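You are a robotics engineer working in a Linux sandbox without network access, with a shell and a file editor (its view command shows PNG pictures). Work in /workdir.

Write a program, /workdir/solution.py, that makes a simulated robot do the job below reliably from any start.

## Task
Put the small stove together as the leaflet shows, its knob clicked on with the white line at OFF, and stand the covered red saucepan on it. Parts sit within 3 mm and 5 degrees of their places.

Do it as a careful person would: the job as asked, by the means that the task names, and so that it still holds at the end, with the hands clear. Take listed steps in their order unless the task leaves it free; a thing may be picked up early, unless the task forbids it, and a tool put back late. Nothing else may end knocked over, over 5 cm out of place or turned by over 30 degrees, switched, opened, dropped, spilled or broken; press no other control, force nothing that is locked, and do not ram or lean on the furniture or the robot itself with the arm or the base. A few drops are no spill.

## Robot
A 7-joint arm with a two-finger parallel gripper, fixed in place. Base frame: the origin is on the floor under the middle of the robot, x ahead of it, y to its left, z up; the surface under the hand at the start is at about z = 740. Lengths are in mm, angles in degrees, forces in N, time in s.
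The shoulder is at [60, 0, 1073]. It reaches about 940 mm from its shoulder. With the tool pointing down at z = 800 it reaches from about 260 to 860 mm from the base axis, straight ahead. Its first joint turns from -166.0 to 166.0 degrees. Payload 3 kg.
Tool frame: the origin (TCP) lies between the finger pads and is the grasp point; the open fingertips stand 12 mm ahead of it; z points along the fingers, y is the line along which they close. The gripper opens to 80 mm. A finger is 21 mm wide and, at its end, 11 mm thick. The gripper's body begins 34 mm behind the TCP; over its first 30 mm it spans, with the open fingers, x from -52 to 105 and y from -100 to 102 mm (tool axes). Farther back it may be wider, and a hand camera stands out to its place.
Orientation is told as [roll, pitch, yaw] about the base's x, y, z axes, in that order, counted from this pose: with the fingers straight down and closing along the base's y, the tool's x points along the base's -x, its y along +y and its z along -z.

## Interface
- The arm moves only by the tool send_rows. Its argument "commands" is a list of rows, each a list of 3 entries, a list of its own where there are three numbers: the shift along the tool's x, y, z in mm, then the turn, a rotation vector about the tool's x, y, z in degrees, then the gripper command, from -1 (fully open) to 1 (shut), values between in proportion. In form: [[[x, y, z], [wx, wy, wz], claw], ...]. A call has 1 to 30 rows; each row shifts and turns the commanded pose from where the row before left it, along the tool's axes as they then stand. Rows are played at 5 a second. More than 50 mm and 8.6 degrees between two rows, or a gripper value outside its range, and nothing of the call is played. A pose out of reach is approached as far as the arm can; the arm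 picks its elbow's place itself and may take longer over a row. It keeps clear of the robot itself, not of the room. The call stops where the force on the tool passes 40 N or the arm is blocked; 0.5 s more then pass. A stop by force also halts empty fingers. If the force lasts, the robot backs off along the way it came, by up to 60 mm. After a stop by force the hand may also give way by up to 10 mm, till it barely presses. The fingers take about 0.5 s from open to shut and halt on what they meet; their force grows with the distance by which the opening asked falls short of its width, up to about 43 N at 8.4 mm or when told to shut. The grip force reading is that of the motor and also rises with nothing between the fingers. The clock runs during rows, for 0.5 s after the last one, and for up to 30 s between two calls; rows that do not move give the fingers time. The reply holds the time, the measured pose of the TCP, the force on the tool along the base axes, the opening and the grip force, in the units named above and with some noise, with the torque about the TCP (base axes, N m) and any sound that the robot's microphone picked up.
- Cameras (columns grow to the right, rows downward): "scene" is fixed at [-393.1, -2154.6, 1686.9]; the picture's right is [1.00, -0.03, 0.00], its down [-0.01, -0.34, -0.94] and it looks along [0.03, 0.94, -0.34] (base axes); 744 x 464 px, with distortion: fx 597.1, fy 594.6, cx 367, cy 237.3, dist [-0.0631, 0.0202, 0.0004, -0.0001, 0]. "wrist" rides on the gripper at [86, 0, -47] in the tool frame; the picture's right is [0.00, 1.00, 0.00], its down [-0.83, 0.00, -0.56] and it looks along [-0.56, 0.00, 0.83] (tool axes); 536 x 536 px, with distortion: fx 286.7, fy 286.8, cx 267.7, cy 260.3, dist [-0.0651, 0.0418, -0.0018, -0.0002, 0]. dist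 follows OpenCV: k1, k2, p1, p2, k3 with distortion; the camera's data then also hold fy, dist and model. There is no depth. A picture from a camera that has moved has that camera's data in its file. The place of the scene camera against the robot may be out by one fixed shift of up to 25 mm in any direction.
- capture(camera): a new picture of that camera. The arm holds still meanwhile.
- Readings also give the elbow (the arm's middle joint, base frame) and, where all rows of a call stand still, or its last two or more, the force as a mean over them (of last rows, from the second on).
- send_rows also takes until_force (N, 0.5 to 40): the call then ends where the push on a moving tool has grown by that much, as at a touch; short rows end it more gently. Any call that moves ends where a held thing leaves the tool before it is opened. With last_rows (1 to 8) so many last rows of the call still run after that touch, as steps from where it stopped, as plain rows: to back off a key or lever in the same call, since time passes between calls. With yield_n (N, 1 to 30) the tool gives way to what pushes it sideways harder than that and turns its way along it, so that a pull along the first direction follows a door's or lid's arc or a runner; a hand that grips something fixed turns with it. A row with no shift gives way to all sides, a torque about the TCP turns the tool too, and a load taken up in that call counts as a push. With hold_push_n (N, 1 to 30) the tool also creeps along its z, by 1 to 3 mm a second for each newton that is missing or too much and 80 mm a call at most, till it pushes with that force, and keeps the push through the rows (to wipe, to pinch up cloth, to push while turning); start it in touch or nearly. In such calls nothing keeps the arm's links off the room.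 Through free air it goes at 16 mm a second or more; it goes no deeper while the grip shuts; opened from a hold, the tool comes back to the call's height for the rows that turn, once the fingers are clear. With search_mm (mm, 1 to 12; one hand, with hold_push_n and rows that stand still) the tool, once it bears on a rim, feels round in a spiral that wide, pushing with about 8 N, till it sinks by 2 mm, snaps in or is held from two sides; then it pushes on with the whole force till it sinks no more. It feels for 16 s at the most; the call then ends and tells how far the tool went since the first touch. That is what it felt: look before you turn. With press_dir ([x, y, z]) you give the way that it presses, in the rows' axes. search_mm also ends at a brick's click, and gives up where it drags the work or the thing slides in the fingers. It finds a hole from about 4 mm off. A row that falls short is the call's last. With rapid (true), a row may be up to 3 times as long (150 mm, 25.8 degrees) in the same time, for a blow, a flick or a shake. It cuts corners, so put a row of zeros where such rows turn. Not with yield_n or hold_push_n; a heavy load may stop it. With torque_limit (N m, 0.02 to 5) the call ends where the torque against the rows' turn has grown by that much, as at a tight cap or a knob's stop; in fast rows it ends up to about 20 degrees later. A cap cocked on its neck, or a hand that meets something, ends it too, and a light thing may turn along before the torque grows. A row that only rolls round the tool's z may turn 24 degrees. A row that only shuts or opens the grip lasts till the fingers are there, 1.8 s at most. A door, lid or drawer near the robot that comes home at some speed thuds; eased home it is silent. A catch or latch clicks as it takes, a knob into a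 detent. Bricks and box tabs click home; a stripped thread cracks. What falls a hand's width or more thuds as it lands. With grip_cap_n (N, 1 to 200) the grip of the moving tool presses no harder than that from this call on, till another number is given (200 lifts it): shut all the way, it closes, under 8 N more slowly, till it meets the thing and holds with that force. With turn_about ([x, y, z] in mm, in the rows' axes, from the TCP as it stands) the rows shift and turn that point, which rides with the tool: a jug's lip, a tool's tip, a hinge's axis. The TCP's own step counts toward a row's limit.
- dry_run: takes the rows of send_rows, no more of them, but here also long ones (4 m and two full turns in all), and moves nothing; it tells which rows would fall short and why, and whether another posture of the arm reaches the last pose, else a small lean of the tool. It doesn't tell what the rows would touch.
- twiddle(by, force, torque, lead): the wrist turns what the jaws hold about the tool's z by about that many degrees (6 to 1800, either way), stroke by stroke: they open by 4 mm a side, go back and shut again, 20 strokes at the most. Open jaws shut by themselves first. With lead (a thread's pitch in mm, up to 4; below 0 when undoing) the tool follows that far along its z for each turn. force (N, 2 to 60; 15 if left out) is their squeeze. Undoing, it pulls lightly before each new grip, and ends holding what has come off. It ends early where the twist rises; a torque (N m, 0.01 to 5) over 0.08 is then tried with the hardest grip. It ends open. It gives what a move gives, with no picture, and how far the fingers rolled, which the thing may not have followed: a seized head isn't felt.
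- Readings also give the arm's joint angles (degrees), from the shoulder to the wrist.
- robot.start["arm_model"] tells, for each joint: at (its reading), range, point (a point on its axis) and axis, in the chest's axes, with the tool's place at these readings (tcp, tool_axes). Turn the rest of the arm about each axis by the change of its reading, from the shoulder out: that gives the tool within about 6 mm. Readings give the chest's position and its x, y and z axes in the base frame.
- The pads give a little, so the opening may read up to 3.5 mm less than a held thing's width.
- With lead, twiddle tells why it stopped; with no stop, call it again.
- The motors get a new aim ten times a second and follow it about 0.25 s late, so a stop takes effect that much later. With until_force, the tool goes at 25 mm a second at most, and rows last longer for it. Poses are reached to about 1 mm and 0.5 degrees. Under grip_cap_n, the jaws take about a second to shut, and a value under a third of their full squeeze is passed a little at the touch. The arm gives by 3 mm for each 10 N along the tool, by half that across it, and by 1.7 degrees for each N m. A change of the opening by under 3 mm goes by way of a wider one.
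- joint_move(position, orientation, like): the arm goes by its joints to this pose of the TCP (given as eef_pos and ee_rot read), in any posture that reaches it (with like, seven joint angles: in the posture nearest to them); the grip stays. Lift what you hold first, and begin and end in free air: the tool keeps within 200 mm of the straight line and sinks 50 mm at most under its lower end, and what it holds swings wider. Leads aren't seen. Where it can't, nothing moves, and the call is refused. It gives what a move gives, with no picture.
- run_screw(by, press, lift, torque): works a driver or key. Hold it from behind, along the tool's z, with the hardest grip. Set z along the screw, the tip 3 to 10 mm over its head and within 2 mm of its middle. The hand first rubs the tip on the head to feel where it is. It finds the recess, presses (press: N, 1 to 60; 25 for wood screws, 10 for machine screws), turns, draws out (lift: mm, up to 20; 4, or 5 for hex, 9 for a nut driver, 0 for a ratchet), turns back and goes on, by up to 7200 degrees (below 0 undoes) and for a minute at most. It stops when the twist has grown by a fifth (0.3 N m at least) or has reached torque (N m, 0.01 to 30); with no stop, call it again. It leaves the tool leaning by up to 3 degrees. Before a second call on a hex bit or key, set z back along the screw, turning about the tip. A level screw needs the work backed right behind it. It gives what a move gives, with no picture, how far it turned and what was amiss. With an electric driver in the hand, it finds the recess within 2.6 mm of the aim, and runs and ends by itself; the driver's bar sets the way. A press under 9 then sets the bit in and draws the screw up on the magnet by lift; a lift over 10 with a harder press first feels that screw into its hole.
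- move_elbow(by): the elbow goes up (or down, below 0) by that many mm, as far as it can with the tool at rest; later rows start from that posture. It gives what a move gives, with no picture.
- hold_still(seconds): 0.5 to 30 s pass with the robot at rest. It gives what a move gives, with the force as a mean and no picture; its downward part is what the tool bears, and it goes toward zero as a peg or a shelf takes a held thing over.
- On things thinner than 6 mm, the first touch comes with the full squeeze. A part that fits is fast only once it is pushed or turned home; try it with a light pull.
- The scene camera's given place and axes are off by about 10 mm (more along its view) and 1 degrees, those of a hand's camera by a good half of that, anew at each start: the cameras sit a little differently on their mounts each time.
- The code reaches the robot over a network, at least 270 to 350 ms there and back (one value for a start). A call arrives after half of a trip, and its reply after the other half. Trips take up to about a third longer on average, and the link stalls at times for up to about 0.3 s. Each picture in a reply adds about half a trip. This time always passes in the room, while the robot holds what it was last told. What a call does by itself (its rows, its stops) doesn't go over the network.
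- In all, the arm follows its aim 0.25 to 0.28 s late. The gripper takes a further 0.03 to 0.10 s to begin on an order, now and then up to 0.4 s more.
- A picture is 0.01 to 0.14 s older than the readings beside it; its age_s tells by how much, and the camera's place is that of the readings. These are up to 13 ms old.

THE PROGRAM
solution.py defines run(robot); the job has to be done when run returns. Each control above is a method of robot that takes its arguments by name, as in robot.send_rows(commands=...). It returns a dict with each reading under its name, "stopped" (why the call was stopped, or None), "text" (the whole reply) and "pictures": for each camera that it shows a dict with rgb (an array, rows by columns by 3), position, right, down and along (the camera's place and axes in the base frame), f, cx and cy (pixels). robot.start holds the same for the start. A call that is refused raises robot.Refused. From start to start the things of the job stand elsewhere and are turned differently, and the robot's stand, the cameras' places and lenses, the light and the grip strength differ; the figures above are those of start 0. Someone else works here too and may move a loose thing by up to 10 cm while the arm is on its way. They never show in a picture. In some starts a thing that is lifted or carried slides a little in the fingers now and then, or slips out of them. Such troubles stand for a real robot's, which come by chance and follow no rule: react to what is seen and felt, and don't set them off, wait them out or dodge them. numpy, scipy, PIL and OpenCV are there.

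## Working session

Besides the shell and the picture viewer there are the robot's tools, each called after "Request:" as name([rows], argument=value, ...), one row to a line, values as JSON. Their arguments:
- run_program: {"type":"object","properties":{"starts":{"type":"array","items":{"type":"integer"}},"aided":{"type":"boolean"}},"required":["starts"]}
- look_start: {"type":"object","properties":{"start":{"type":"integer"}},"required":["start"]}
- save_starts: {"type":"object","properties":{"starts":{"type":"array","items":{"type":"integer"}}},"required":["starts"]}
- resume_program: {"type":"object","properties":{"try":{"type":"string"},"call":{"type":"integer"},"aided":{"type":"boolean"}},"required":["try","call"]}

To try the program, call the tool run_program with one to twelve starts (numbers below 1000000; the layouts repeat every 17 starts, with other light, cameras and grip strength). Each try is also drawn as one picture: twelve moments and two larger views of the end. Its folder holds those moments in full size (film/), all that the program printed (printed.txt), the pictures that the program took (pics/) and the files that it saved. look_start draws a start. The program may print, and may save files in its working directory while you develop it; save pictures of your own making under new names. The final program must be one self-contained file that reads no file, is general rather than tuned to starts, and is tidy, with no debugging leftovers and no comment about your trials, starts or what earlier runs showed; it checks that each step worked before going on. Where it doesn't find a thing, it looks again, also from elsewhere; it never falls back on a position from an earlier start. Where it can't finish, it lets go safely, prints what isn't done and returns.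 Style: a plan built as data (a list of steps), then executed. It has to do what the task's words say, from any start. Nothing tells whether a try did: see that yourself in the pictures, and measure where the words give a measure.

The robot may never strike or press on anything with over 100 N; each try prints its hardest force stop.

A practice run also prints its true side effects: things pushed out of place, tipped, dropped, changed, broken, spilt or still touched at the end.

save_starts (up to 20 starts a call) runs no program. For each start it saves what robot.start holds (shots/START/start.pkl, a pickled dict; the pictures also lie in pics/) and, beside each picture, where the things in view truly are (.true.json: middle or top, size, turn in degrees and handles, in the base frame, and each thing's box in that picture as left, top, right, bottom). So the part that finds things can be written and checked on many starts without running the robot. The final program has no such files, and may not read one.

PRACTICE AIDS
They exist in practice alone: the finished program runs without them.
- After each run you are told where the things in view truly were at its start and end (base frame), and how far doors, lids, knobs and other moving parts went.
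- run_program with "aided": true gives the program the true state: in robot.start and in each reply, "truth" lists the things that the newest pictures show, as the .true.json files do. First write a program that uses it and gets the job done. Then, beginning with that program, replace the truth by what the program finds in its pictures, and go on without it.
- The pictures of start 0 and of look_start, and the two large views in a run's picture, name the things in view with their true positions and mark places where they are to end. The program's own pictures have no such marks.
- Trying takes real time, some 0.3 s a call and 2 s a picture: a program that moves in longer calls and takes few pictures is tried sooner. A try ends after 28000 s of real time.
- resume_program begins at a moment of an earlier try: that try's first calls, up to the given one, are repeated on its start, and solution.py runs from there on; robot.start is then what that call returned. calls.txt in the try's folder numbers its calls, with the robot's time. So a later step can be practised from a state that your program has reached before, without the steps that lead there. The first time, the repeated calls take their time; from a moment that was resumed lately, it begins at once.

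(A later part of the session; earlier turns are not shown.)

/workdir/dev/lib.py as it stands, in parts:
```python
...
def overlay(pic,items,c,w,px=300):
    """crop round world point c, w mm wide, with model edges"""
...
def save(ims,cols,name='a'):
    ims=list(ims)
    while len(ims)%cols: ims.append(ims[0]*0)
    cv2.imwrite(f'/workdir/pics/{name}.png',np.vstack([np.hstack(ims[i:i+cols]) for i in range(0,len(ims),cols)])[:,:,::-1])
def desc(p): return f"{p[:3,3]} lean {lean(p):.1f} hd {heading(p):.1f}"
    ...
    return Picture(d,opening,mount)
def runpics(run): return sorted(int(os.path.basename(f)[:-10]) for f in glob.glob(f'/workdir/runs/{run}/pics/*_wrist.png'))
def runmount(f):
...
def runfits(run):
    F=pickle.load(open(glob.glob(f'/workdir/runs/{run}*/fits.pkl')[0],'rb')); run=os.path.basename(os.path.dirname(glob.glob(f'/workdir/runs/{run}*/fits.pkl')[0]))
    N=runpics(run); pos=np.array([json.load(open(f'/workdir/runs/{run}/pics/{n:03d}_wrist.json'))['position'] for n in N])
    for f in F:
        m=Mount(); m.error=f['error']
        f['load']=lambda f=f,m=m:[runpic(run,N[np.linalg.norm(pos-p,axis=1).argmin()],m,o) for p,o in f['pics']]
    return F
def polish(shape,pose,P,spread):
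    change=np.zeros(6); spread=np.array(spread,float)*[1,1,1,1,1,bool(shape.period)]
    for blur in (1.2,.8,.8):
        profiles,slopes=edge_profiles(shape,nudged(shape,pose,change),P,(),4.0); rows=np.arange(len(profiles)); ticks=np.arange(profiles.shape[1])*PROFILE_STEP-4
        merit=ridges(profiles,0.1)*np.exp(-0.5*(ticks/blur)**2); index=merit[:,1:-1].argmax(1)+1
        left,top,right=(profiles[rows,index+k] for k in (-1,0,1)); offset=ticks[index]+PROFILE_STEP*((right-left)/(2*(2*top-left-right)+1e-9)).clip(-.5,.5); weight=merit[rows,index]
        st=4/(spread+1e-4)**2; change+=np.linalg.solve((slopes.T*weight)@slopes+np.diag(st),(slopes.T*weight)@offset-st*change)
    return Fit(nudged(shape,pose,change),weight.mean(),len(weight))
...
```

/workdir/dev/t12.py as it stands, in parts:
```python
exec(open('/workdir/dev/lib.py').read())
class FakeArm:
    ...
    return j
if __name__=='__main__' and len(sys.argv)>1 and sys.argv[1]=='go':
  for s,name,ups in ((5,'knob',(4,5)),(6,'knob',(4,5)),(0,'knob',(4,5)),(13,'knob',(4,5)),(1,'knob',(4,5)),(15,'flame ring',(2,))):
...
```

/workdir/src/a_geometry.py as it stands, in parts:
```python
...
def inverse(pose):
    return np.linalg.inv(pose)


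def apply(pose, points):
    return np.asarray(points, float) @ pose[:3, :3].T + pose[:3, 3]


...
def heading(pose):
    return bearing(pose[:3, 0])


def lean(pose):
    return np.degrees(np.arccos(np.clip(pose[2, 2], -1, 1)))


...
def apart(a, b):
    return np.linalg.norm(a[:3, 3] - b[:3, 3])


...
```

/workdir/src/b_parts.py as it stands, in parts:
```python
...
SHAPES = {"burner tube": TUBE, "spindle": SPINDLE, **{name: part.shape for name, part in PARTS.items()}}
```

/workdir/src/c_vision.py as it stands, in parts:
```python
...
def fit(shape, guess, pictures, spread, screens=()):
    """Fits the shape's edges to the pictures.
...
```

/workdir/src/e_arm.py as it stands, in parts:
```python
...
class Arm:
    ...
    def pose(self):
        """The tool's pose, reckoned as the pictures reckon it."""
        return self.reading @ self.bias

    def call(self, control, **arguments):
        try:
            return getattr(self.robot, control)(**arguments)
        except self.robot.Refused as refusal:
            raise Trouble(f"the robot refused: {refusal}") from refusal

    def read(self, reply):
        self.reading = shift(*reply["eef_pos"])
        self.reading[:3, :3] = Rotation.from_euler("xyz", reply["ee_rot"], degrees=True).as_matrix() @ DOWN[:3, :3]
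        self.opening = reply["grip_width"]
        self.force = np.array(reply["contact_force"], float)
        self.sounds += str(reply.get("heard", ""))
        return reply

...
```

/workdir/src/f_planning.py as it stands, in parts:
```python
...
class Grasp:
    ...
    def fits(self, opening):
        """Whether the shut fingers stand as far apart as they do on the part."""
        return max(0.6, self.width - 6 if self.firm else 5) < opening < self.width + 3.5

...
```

```bash
cd /workdir; grep -v settle runs/018_start10/log.txt | cut -c1-130 | awk -F'[# ]' '$2>=145 && ($2<=156 || $2>=205 && $2<=245 || $2>=305)'
```

```text
#148   measure flame ring [s0.52 c0.00 n473] (0.9 -0.0 1.5|-0.1 0.1 0.0) 0.0
#148   seated (-0.8 -0.2 1.8|0.0 -0.0 164.8)
#148 STEP burner cap 1
#149 grasp burner cap 2.27 (13.7 568.3 765.5|-4.3 3.4 129.9) 32.4 True
#152   measure burner cap [s0.83 c0.00 n51] (0.1 0.2 0.1|3.9 1.9 0.0) 0.0
#154   measure burner cap [s0.38 c0.00 n125] (0.0 0.1 -0.1|0.0 -0.0 -0.0) 0.0
#154 TROUBLE the burner cap is not where it was
#206   measure burner cap [s0.73 c0.00 n126] (0.0 -0.4 0.6|-0.0 -0.0 0.0) 0.0
#206   seated (0.3 -0.0 1.3|-0.0 -0.0 0.0)
#206 STEP pan support 1
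#207 grasp pan support 0.02 (258.2 722.3 808.8|0.1 -0.2 139.8) 4.4 True
#210   measure pan support [s0.71 c0.00 n806] (-0.2 -0.4 0.5|-0.1 0.2 -0.1) 0.0
#212   measure pan support [s0.69 c0.00 n1699] (-0.0 0.1 0.1|0.0 0.0 0.0) 0.0
#215   at grasp None (-0.0 0.4 0.3|0.1 -0.3 0.0)
#216   measure pan support [s0.67 c0.00 n810] (-0.0 -0.1 0.1|-0.0 -0.0 -0.0) 0.0
#217   gripped 4.7 [0.5 0.2 0.1] (-0.0 -0.0 -0.4|-0.2 0.1 -0.0)
#219 TROUBLE the arm was stopped: stopped in row 8: the held thing left the tool; the commanded pose is now the measured one
#230   inspect burner cap [s0.89 c0.00 n152] [s0.90 c0.00 n146] (-0.4 0.5 -1.1|-0.1 0.1 0.0)
#230   inspect flame ring [s0.65 c0.00 n408] [s0.65 c0.00 n407] (0.2 -1.0 -0.7|-0.0 0.2 0.0)
#230   inspect burner base [s0.73 c0.00 n243] [s0.74 c0.00 n244] (-0.2 -0.1 -0.0|-0.2 0.3 0.0)
#230   inspect drip tray [s0.63 c0.00 n1016] [s0.63 c0.00 n1016] (-0.0 -0.0 -0.1|0.0 0.1 -0.0)
#230 STEP pan support 2
#240 found pan support [s0.63 c0.92 n1915] (73.4 345.5 0.0|-0.1 -0.2 0.4)
#241 grasp pan support 0.01 (260.3 709.7 809.1|-0.2 -0.2 135.3) 4.4 True
#244   measure pan support [s0.70 c0.00 n809] (0.1 -0.5 0.4|0.1 0.2 -0.0) 0.0
#309   inspect pan support [s0.68 c0.00 n2026] [s0.69 c0.00 n2025] (0.2 0.5 -0.5|0.0 -0.2 0.0)
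#309   inspect burner cap [s0.87 c0.00 n150] [s0.87 c0.00 n149] (0.1 -0.0 0.1|-0.1 0.0 0.0)
#309   inspect flame ring [s0.59 c0.00 n376] [s0.59 c0.00 n375] (-0.0 0.0 0.1|0.3 -0.0 0.0)
#309   inspect burner base [s0.65 c0.00 n219] [s0.66 c0.00 n219] (0.0 -0.1 0.1|-0.2 0.1 0.0)
#309   inspect drip tray [s0.69 c0.00 n941] [s0.69 c0.00 n945] (0.2 0.3 0.0|0.4 -0.0 -0.0)
#309 STEP knob 2
#310 grasp knob 4.6 (320.3 375.9 849.7|1.4 -9.9 16.0) 11 True
#313   measure knob [s0.78 c0.00 n134] (-0.1 -0.1 0.0|-0.4 0.4 -0.5) 0.0
#313 TROUBLE the knob lies otherwise than it seemed
#324   inspect pan support [s0.67 c0.00 n1952] [s0.67 c0.00 n1954] (-0.1 -0.1 -0.3|-0.0 0.1 0.0)
#324   inspect burner cap [s0.86 c0.00 n150] [s0.86 c0.00 n149] (-0.1 -0.1 -0.2|-0.1 0.0 0.0)
#324   inspect flame ring [s0.62 c0.00 n376] [s0.62 c0.00 n376] (0.1 0.0 -0.2|-0.3 -0.3 0.0)
#324   inspect burner base [s0.66 c0.00 n221] [s0.68 c0.00 n220] (-0.2 -0.0 -0.1|0.3 0.4 0.0)
#324   inspect drip tray [s0.70 c0.00 n940] [s0.70 c0.00 n939] (-0.1 -0.1 -0.1|0.1 0.2 -0.0)
#324 STEP knob 3
#325 grasp knob 5.28 (319.8 374.8 837.2|-0.0 0.0 51.8) 31.6 True
#328   measure knob [s0.75 c0.00 n131] (0.0 -0.0 0.1|-0.2 0.0 0.1) 0.0
#330   measure knob [s0.71 c0.00 n302] (0.1 0.2 0.6|0.0 0.0 0.3) 0.0
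#333   at grasp None (-0.2 1.0 -0.3|-0.0 0.0 -0.1)
#334   measure knob [s0.64 c0.00 n230] (0.2 0.2 0.2|-0.0 0.0 -2.6) 0.0
#335   gripped 31.3 [0.3 0.4 0.4] (0.1 0.1 -0.1|0.0 -0.1 0.0)
#338   measure knob [s0.59 c0.00 n124] (0.9 -0.3 0.1|1.5 0.6 0.5) 1.6
#342   measure knob [s0.66 c0.00 n124] (-0.2 0.9 0.1|3.6 0.5 0.0) 3.7
#345   measure knob [s0.70 c0.00 n123] (0.0 -0.1 0.0|-0.4 0.3 -0.6) 0.5
#345   target spindle [s0.84 c0.00 n191] (0.1 0.5 0.4|-0.0 -0.0 -0.0)
#347   measure knob [s0.72 c0.00 n123] (-0.1 -0.1 -0.0|-0.0 0.4 -1.0) 0.5
#349   down stopped in row 9:  [-0.6 -0.5 -0.4] (-0.0 1.2 9.3|-0.2 0.0 0.2)
#350   press  [-1.0 0.2 1.2] (0.2 0.9 8.0|0.2 -0.5 0.1)
#351   press  [-1.9 0.6 0.9] (0.3 0.9 7.8|0.3 -0.5 0.0)
#351 TROUBLE the knob did not click on
#353 STEP knob 4
#357   measure knob [s0.71 c0.00 n122] (0.0 0.1 0.1|-0.1 0.3 -0.4) 0.6
#360   measure knob [s0.71 c0.00 n121] (-0.0 -0.0 -0.1|0.2 -0.1 -0.1) 0.0
#360   target spindle [s0.84 c0.00 n193] (0.1 -0.0 0.3|-0.0 -0.0 -0.0)
#362   measure knob [s0.72 c0.00 n122] (-0.1 -0.1 -0.0|-0.1 0.5 -1.2) 0.5
#364   down stopped in row 12: [-0.9 -1.1 0.1] (-0.5 0.7 8.7|-0.1 -0.1 -0.3)
#365   press  [-0.3 0.8 1.7] (-0.1 0.9 8.1|-0.1 -0.5 -0.3)
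#366   press  [-0.5 -0.1 1.7] (-0.1 0.9 8.1|0.1 -0.4 0.0)
#366 TROUBLE the knob did not click on
#368 STEP knob 5
#372   measure knob [s0.73 c0.00 n124] (0.0 0.1 0.1|-0.3 0.3 -0.5) 1.1
#375   measure knob [s0.71 c0.00 n125] (-0.0 -0.0 -0.1|0.4 -0.2 -0.0) 0.3
#375   target spindle [s0.83 c0.00 n192] (-0.0 0.3 0.3|-0.0 -0.0 -0.0)
#377   measure knob [s0.72 c0.00 n126] (-0.1 -0.1 0.0|-0.2 0.4 -0.9) 0.7
#378   down stopped in row 10: [-1.3 0.1 0.5] (0.0 0.8 8.8|-0.4 0.5 -0.6)
#379   press  [-1.9 -0.6 -0.1] (0.1 0.6 7.5|0.3 -0.2 -0.4)
#380   press  [-2.5 0.0 1.9] (0.1 0.5 7.4|-0.1 -0.2 -0.6)
#380 TROUBLE the knob did not click on
#382 STEP knob 6
#387   measure knob [s0.63 c0.00 n122] (0.3 -0.4 -0.1|-1.7 -1.7 1.7) 2.2
#389   down stopped in row 22: [-0.8 -0.3 0.1] (1.5 -0.5 2.1|-0.2 0.2 0.3)
#396   measure knob [s0.76 c0.00 n304] (0.6 -0.3 -1.5|0.2 -0.2 5.1) 0.0
#396 STEP knob 7
#397 grasp knob 0.86 (149.5 558.0 774.8|-11.3 -5.3 -129.3) 11 True
#400   measure knob [s0.71 c0.00 n137] (0.3 -0.1 0.0|-0.6 -1.8 -0.2) 0.0
#402   measure knob [s0.73 c0.00 n326] (-0.5 -0.1 1.2|-0.0 -0.0 -1.2) 0.0
#405   at grasp None (-0.6 -0.4 0.3|-0.2 0.2 0.3)
#406   measure knob [s0.63 c0.00 n204] (-1.3 0.0 0.8|-0.0 0.0 -0.6) 0.0
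#407   gripped 10.5 [-0.6 -0.3 0.7] (-0.2 -0.0 -0.3|0.2 -0.5 -0.0)
#410   measure knob [s0.65 c0.00 n115] (1.8 0.1 -0.8|0.1 -0.2 1.2) 0.1
#413 TROUBLE the arm was stopped: stopped in row 17: the held thing left the tool; the commanded pose is now the measured one
#424   inspect pan support [s0.68 c0.00 n1979] [s0.68 c0.00 n1973] (0.1 2.0 -0.1|-0.1 -0.1 0.0)
#424   inspect burner cap [s0.88 c0.00 n151] [s0.88 c0.00 n151] (0.2 0.2 -0.0|-0.1 0.0 0.0)
#424   inspect flame ring [s0.61 c0.00 n381] [s0.61 c0.00 n379] (-0.1 -0.2 -0.2|0.1 -0.2 0.0)
#424   inspect burner base [s0.65 c0.00 n219] [s0.65 c0.00 n220] (0.1 0.1 -0.1|0.0 0.2 0.0)
#424   inspect drip tray [s0.69 c0.00 n945] [s0.69 c0.00 n945] (0.0 0.2 -0.2|0.1 -0.0 -0.0)
#424 STEP knob 8
#434 found knob [s0.68 c0.94 n132] (-97.5 134.0 -0.2|-0.6 1.9 134.0)
#435 grasp knob 19.13 (252.5 475.7 775.4|-32.4 13.0 131.7) 31 False
#438   measure knob [s0.68 c0.00 n56] (0.3 -0.7 -0.0|-2.2 -0.8 -1.2) 0.0
#440   measure knob [s0.70 c0.00 n106] (0.0 -0.0 0.3|0.0 0.0 -0.6) 0.0
#443   at grasp None (0.7 0.3 0.4|-0.1 -0.0 0.0)
#444   measure knob [s0.00 c0.00 n0] (0.0 -0.0 0.0|-0.0 -0.0 0.0) 0.0
#444 TROUBLE the knob is not where it was
#457   inspect pan support [s0.68 c0.00 n1980] [s0.68 c0.00 n1981] (0.3 -0.1 0.1|0.0 0.0 0.0)
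#457   inspect burner cap [s0.87 c0.00 n151] [s0.88 c0.00 n150] (0.1 -0.4 0.1|-0.1 0.0 0.0)
#457   inspect flame ring [s0.61 c0.00 n381] [s0.61 c0.00 n381] (-0.2 0.3 0.1|0.0 0.1 0.0)
#457   inspect burner base [s0.67 c0.00 n220] [s0.66 c0.00 n220] (0.1 -0.2 0.1|0.0 -0.0 0.0)
#457   inspect drip tray [s0.70 c0.00 n944] [s0.70 c0.00 n945] (0.3 -0.1 0.2|0.1 -0.0 -0.0)
```

```bash
cd /workdir; ls runs/018_start10/pics | grep png | tr '\n' ' ' | cut -c1-2500 | sed 's/_wrist.png//g'; echo; sed -n '/^#29[0-9]/,/^#30[0-3]/p' runs/018_start10/log.txt | head -0; grep -n -E "^#(5[3-9]|[6-9][0-9]) " runs/018_start10/log.txt | grep -v settle | head -20 | cut -c1-130; grep -E "^#(28|29|30)[0-9] " runs/018_start10/log.txt | cut -c1-130; grep -E "^#(31[0-8]|33[2-9]|34[0-3]) " runs/018_start2/log.txt| cut -c1-130; sed -n '310,345p' runs/018_start2/calls.txt | tr '\n' ';'
```

```text
000_scene.png 000 006 009 013 017 020 024 027 031 034 038 041 045 049 053 056 060 064 069 072 078 082 087 090 092 099 101 106 108 113 118 122 125 128 136 138 142 145 149 154 158 161 163 170 172 177 179 185 188 191 195 199 202 207 209 213 218 222 225 227 234 236 240 242 247 255 258 262 266 269 272 277 279 283 287 291 295 297 303 305 310 312 316 320 326 334 336 340 343 346 350 356 359 362 366 368 373 377 381 384 386 397 400 402 412 415 417 428 435 437 441 444 448 452 460 463 466 471 474 477 482 484 488 495 498 501 

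9:#53 sharpen [0.7 -0.1] [s0.75 c0.00 n201] (0.1 -0.1 0.2|0.0 -0.0 -0.0)
10:#53 STEP drip tray 1
11:#54 grasp drip tray 1.73 (118.7 453.0 766.3|-10.4 -28.6 137.5) 2.6 True
12:#57   measure drip tray [s0.68 c0.00 n397] (0.2 -0.2 -0.1|0.4 -0.3 -0.0) 0.0
13:#59   measure drip tray [s0.67 c0.00 n788] (0.1 0.0 -0.2|0.0 -0.0 0.0) 0.0
15:#63   at grasp None (0.3 -0.3 0.3|0.0 -0.1 0.0)
16:#64   measure drip tray [s0.70 c0.00 n299] (-0.3 0.3 0.2|-0.0 0.0 0.0) 0.0
17:#65   gripped 3.0 [0.5 -0.1 1.3] (-0.0 -0.2 -0.4|-0.0 0.1 -0.1)
18:#68   measure drip tray [s0.62 c0.00 n274] (1.9 -1.5 0.6|0.8 0.2 -0.0) 0.8
19:#72   measure drip tray [s0.62 c0.00 n276] (0.0 -0.1 -0.2|-0.1 0.1 0.0) 0.3
20:#75   measure drip tray [s0.61 c0.00 n276] (-0.0 -0.1 -0.1|-0.1 0.0 0.0) 0.3
21:#75   target burner tube [s0.60 c0.00 n170] (-0.5 -0.4 0.2|0.0 -0.0 -0.0)
22:#77   measure drip tray [s0.65 c0.00 n276] (-0.0 0.0 -0.1|-0.0 0.1 0.0) 0.1
23:#78   down stopped in row 26: [-0.6 0.2 0.9] (0.5 -0.3 0.5|-0.1 -0.1 -0.0)
24:#85   measure drip tray [s0.62 c0.00 n758] (-0.1 0.3 -0.3|0.1 0.1 0.0) 0.0
25:#85   seated (0.1 -0.4 0.2|-0.0 -0.0 -60.0)
26:#85 STEP burner base 1
27:#86 grasp burner base 0.01 (741.0 135.9 768.0|-0.7 0.3 50.0) 58 True
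28:#89   measure burner base [s0.74 c0.00 n241] (-0.5 0.2 -0.1|0.8 0.0 0.0) 0.0
29:#91   measure burner base [s0.73 c0.00 n600] (0.0 -0.0 0.3|-0.0 0.0 -0.0) 0.0
#280   at grasp None (0.4 -0.5 -1.1|0.2 0.2 0.1)
#281   measure knob [s0.56 c0.00 n238] (1.0 -1.2 1.0|0.0 -0.0 2.2) 0.0
#282   gripped 30.8 [0.2 1.3 -0.7] (0.1 0.4 -0.4|-0.4 0.0 -0.2)
#285   measure knob [s0.50 c0.00 n224] (-0.0 -0.0 0.0|0.2 0.0 -0.2) 14.2
#290   measure knob [s0.61 c0.00 n189] (-0.0 -0.0 0.1|0.1 -0.0 0.4) 12.3
#291     settle (-0.4 -0.2 0.1|0.3 0.0 0.4)
#292   down stopped in row 23: [0.6 0.4 0.8] (-0.2 -0.7 0.8|-0.1 -0.1 0.0)
#299   measure knob [s0.62 c0.00 n319] (-0.8 -1.2 -0.3|0.1 0.1 1.0) 0.0
#309   inspect pan support [s0.68 c0.00 n2026] [s0.69 c0.00 n2025] (0.2 0.5 -0.5|0.0 -0.2 0.0)
#309   inspect burner cap [s0.87 c0.00 n150] [s0.87 c0.00 n149] (0.1 -0.0 0.1|-0.1 0.0 0.0)
#309   inspect flame ring [s0.59 c0.00 n376] [s0.59 c0.00 n375] (-0.0 0.0 0.1|0.3 -0.0 0.0)
#309   inspect burner base [s0.65 c0.00 n219] [s0.66 c0.00 n219] (0.0 -0.1 0.1|-0.2 0.1 0.0)
#309   inspect drip tray [s0.69 c0.00 n941] [s0.69 c0.00 n945] (0.2 0.3 0.0|0.4 -0.0 -0.0)
#309 STEP knob 2
#310 grasp lid 0.02 (514.9 296.3 780.4|-0.1 -0.2 100.0) 25.2 True
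#313   measure lid [s0.82 c0.00 n177] (-0.4 -0.3 0.1|-0.1 0.1 0.0) 0.0
#315   measure lid [s0.72 c0.00 n380] (-0.3 0.1 0.7|0.0 -0.0 -0.0) 0.0
#318   at grasp None (0.2 -2.9 -3.0|0.3 -0.3 0.0)
#318 TROUBLE the hand met something on its way to the lid
#332 grasp lid 0.05 (514.3 296.1 781.2|-0.0 -0.0 130.0) 25.2 True
#336   measure lid [s0.81 c0.00 n178] (-0.1 -0.0 -1.0|-0.0 0.0 -0.0) 0.0
#338   measure lid [s0.74 c0.00 n382] (-0.1 -0.1 0.6|0.0 -0.0 -0.0) 0.0
#341     settle (0.9 0.5 -1.0|-0.1 0.1 -0.1)
#342     settle (1.2 0.6 0.3|-0.1 0.1 -0.1)
#343   at grasp None (0.0 -1.6 -2.6|0.2 -0.0 0.1)
#343 TROUBLE the hand met something on its way to the lid
310 529.5 s dry_run;311 530.5 s send_rows;312 534.8 s send_rows;313 535.0 s capture;314 538.2 s send_rows;315 538.5 s capture;316 540.5 s send_rows;317 542.5 s send_rows;318 545.4 s send_rows;319 546.6 s send_rows;320 548.6 s send_rows;321 550.6 s send_rows;322 552.0 s send_rows;323 552.3 s dry_run;324 556.8 s send_rows;325 557.1 s capture;326 557.5 s dry_run;327 561.1 s send_rows;328 561.4 s capture;329 561.9 s dry_run;330 565.9 s send_rows;331 566.2 s capture;332 570.9 s dry_run;333 571.9 s send_rows;334 578.8 s send_rows;335 579.8 s send_rows;336 580.0 s capture;337 583.2 s send_rows;338 583.5 s capture;339 585.4 s send_rows;340 587.5 s send_rows;341 588.5 s send_rows;342 589.5 s send_rows;343 592.3 s send_rows;344 593.5 s send_rows;345 595.5 s send_rows;
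```

```bash
cd /workdir; cat > dev/v.py <<'E'
"""usage: v.py run width cols call... : overlays of the fits made at these calls"""
exec(open('/workdir/dev/lib.py').read())
F=runfits(sys.argv[1]); w=float(sys.argv[2]); cols=int(sys.argv[3]); ims=[]
for c in sys.argv[4:]:
    raw=c.endswith('r'); c=int(c.rstrip('r'))
    f=[f for f in F if f['call']==c][-1]; pose=f['pose'] if f['pose'] is not None else f['guess']; sh=SHAPES[f['name']]
    im=overlay(f['load']()[-1],[] if raw else [(sh,pose)],apply(pose,[0,0,sh.top/2]),w,min(400,1600//cols))
    cv2.putText(im,f"{c} {f['name']} {'' if f['pose'] is not None else 'NONE'}",(3,14),0,.5,(255,255,0),1); ims.append(im)
save(ims,cols)
E
python3 dev/v.py 018_start10 70 5 154r 281 285 290 299 313r 334r 338r 345r 347r
```

```text
(no output)
```

View /workdir/pics/a.png

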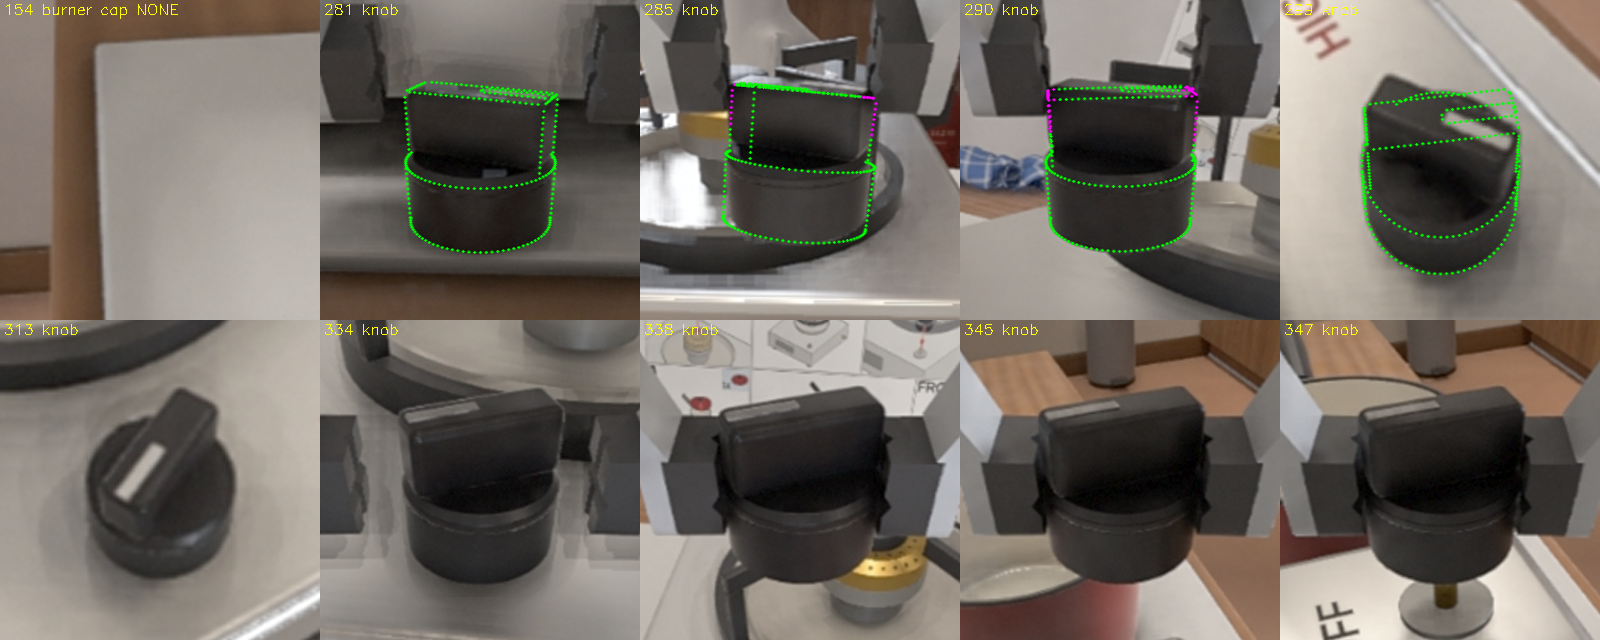

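```bash
cd /workdir; python3 dev/v.py 018_start10 60 5 328 330 334 338 347 360 377 396 406 410; python3 - <<'E'
exec(open('/workdir/dev/lib.py').read())
for f in runfits('018_start10'):
    if f['name']=='knob' and f['call']>300 and f['pose'] is not None: print(f['call'],desc(f['pose']))
E
```

```text
313 [319.82 374.84 821.21] lean 0.0 hd 161.8
328 [319.93 374.43 821.71] lean 0.0 hd 162.2
330 [319.77 374.27 822.36] lean 0.0 hd 162.5
334 [319.48 374.14 822.53] lean 0.0 hd 159.9
338 [318.47 374.85 953.07] lean 1.6 hd 160.5
342 [412.61 257.49 905.11] lean 3.7 hd 45.0
345 [400.62 282.52 869.97] lean 0.5 hd 44.6
347 [390.77 301.8  841.85] lean 0.5 hd 43.7
357 [415.12 257.25 906.06] lean 0.6 hd 44.6
360 [401.14 283.78 870.42] lean 0.0 hd 45.0
362 [390.24 301.8  842.24] lean 0.5 hd 43.7
372 [416.88 258.57 905.73] lean 1.1 hd 44.5
375 [401.04 283.72 871.1 ] lean 0.3 hd 44.8
377 [391.06 301.56 841.99] lean 0.7 hd 44.4
387 [150.93 560.25 771.22] lean 2.2 hd -133.2
396 [149.48 558.04 746.66] lean 0.0 hd -129.7
400 [149.72 559.32 746.46] lean 0.0 hd -127.3
402 [149.9  559.77 747.66] lean 0.0 hd -128.5
406 [150.76 560.78 748.44] lean 0.0 hd -129.1
410 [149.87 559.33 877.91] lean 0.1 hd -128.0
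438 [256.1  472.79 745.64] lean 0.0 hd -179.9
440 [256.09 472.79 745.9 ] lean 0.0 hd 179.5
```

View /workdir/pics/a.png

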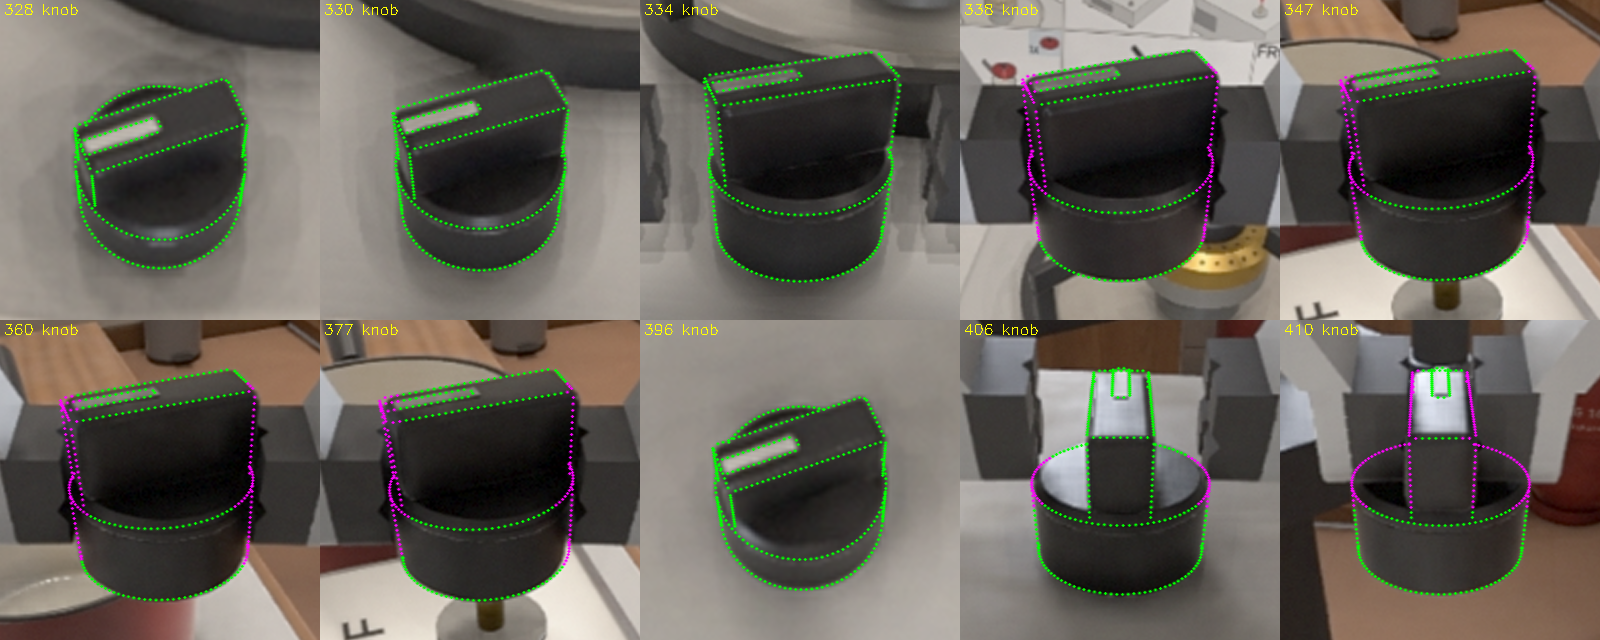

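```bash
cd /workdir; cat > dev/k1.py <<'E'
exec(open('/workdir/dev/lib.py').read())
DATA=[]
for run in sorted(os.path.basename(os.path.dirname(f)) for f in glob.glob('/workdir/runs/*/fits.pkl')):
    F=[f for f in runfits(run) if f['name']==sys.argv[1] and f['pose'] is not None]
    for a,b in zip(F,F[1:]):
        if len(a['pics'])==2 and len(b['pics'])==1 and apart(a['pose'],b['pose'])<4 and b['call']-a['call']<8:
            try: P=a['load']()+b['load']()
            except Exception as e: print(run,e); continue
            DATA.append((run,a['call'],P,a['pose']))
def report(S):
    for run,c,P,g in DATA:
        sp=(1.5,1.5,1.5,0,0,4)
        J=fit(S,g,P,sp); J=polish(S,J.pose,P,sp)
        o=f"{run[:3]}/{run[9:]} {c} z{J.pose[2,3]:.1f} l{lean(J.pose):.0f} s{J.score:.2f}"
        for p in P:
            r=polish(S,J.pose,[p],(2.5,2.5,2.5,6,6,4)); r=polish(S,r.pose,[p],(2.5,2.5,2.5,6,6,4)); d=inverse(J.pose)@r.pose
            o+=f" | {np.linalg.norm(p.eye-J.pose[:3,3])-np.linalg.norm(p.eye-r.pose[:3,3]):+.1f} h{heading(d):+.1f} l{lean(d):.1f} s{r.score:.2f}"
        print(o)
if __name__=='__main__' and len(sys.argv)==2: report(SHAPES[sys.argv[1]])
E
python3 dev/k1.py knob;  python3 dev/k1.py "burner cap"
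```

```text
018/10 277 z747.5 l0 s0.59 | -1.1 h-0.4 l1.5 s0.75 | -0.6 h+0.6 l1.9 s0.68 | +1.2 h+0.5 l1.4 s0.58
018/10 330 z822.5 l0 s0.67 | -0.7 h+1.0 l0.0 s0.75 | -0.5 h+1.2 l1.2 s0.71 | +0.1 h-1.5 l0.4 s0.64
018/10 396 z745.8 l0 s0.70 | +1.1 h-2.0 l1.0 s0.74 | +0.8 h-0.3 l0.6 s0.80 | +0.9 h+1.4 l2.1 s0.73
018/10 402 z748.0 l0 s0.66 | -1.1 h+1.7 l1.6 s0.74 | -0.7 h-0.3 l0.4 s0.78 | +1.6 h+0.0 l0.5 s0.65
018/2 241 z745.7 l0 s0.64 | +0.6 h-1.4 l0.4 s0.77 | -0.1 h-0.3 l0.9 s0.71 | +0.0 h+0.2 l0.7 s0.69
018/10 181 z747.1 l0 s0.85 | -0.6 h-0.0 l0.7 s0.96 | -0.3 h-0.0 l0.7 s0.92 | -0.5 h-0.0 l0.4 s0.85
018/2 175 z746.1 l0 s0.88 | -0.2 h-0.0 l1.5 s0.98 | -0.2 h-0.0 l1.6 s0.94 | +0.1 h+0.0 l0.3 s0.88
```

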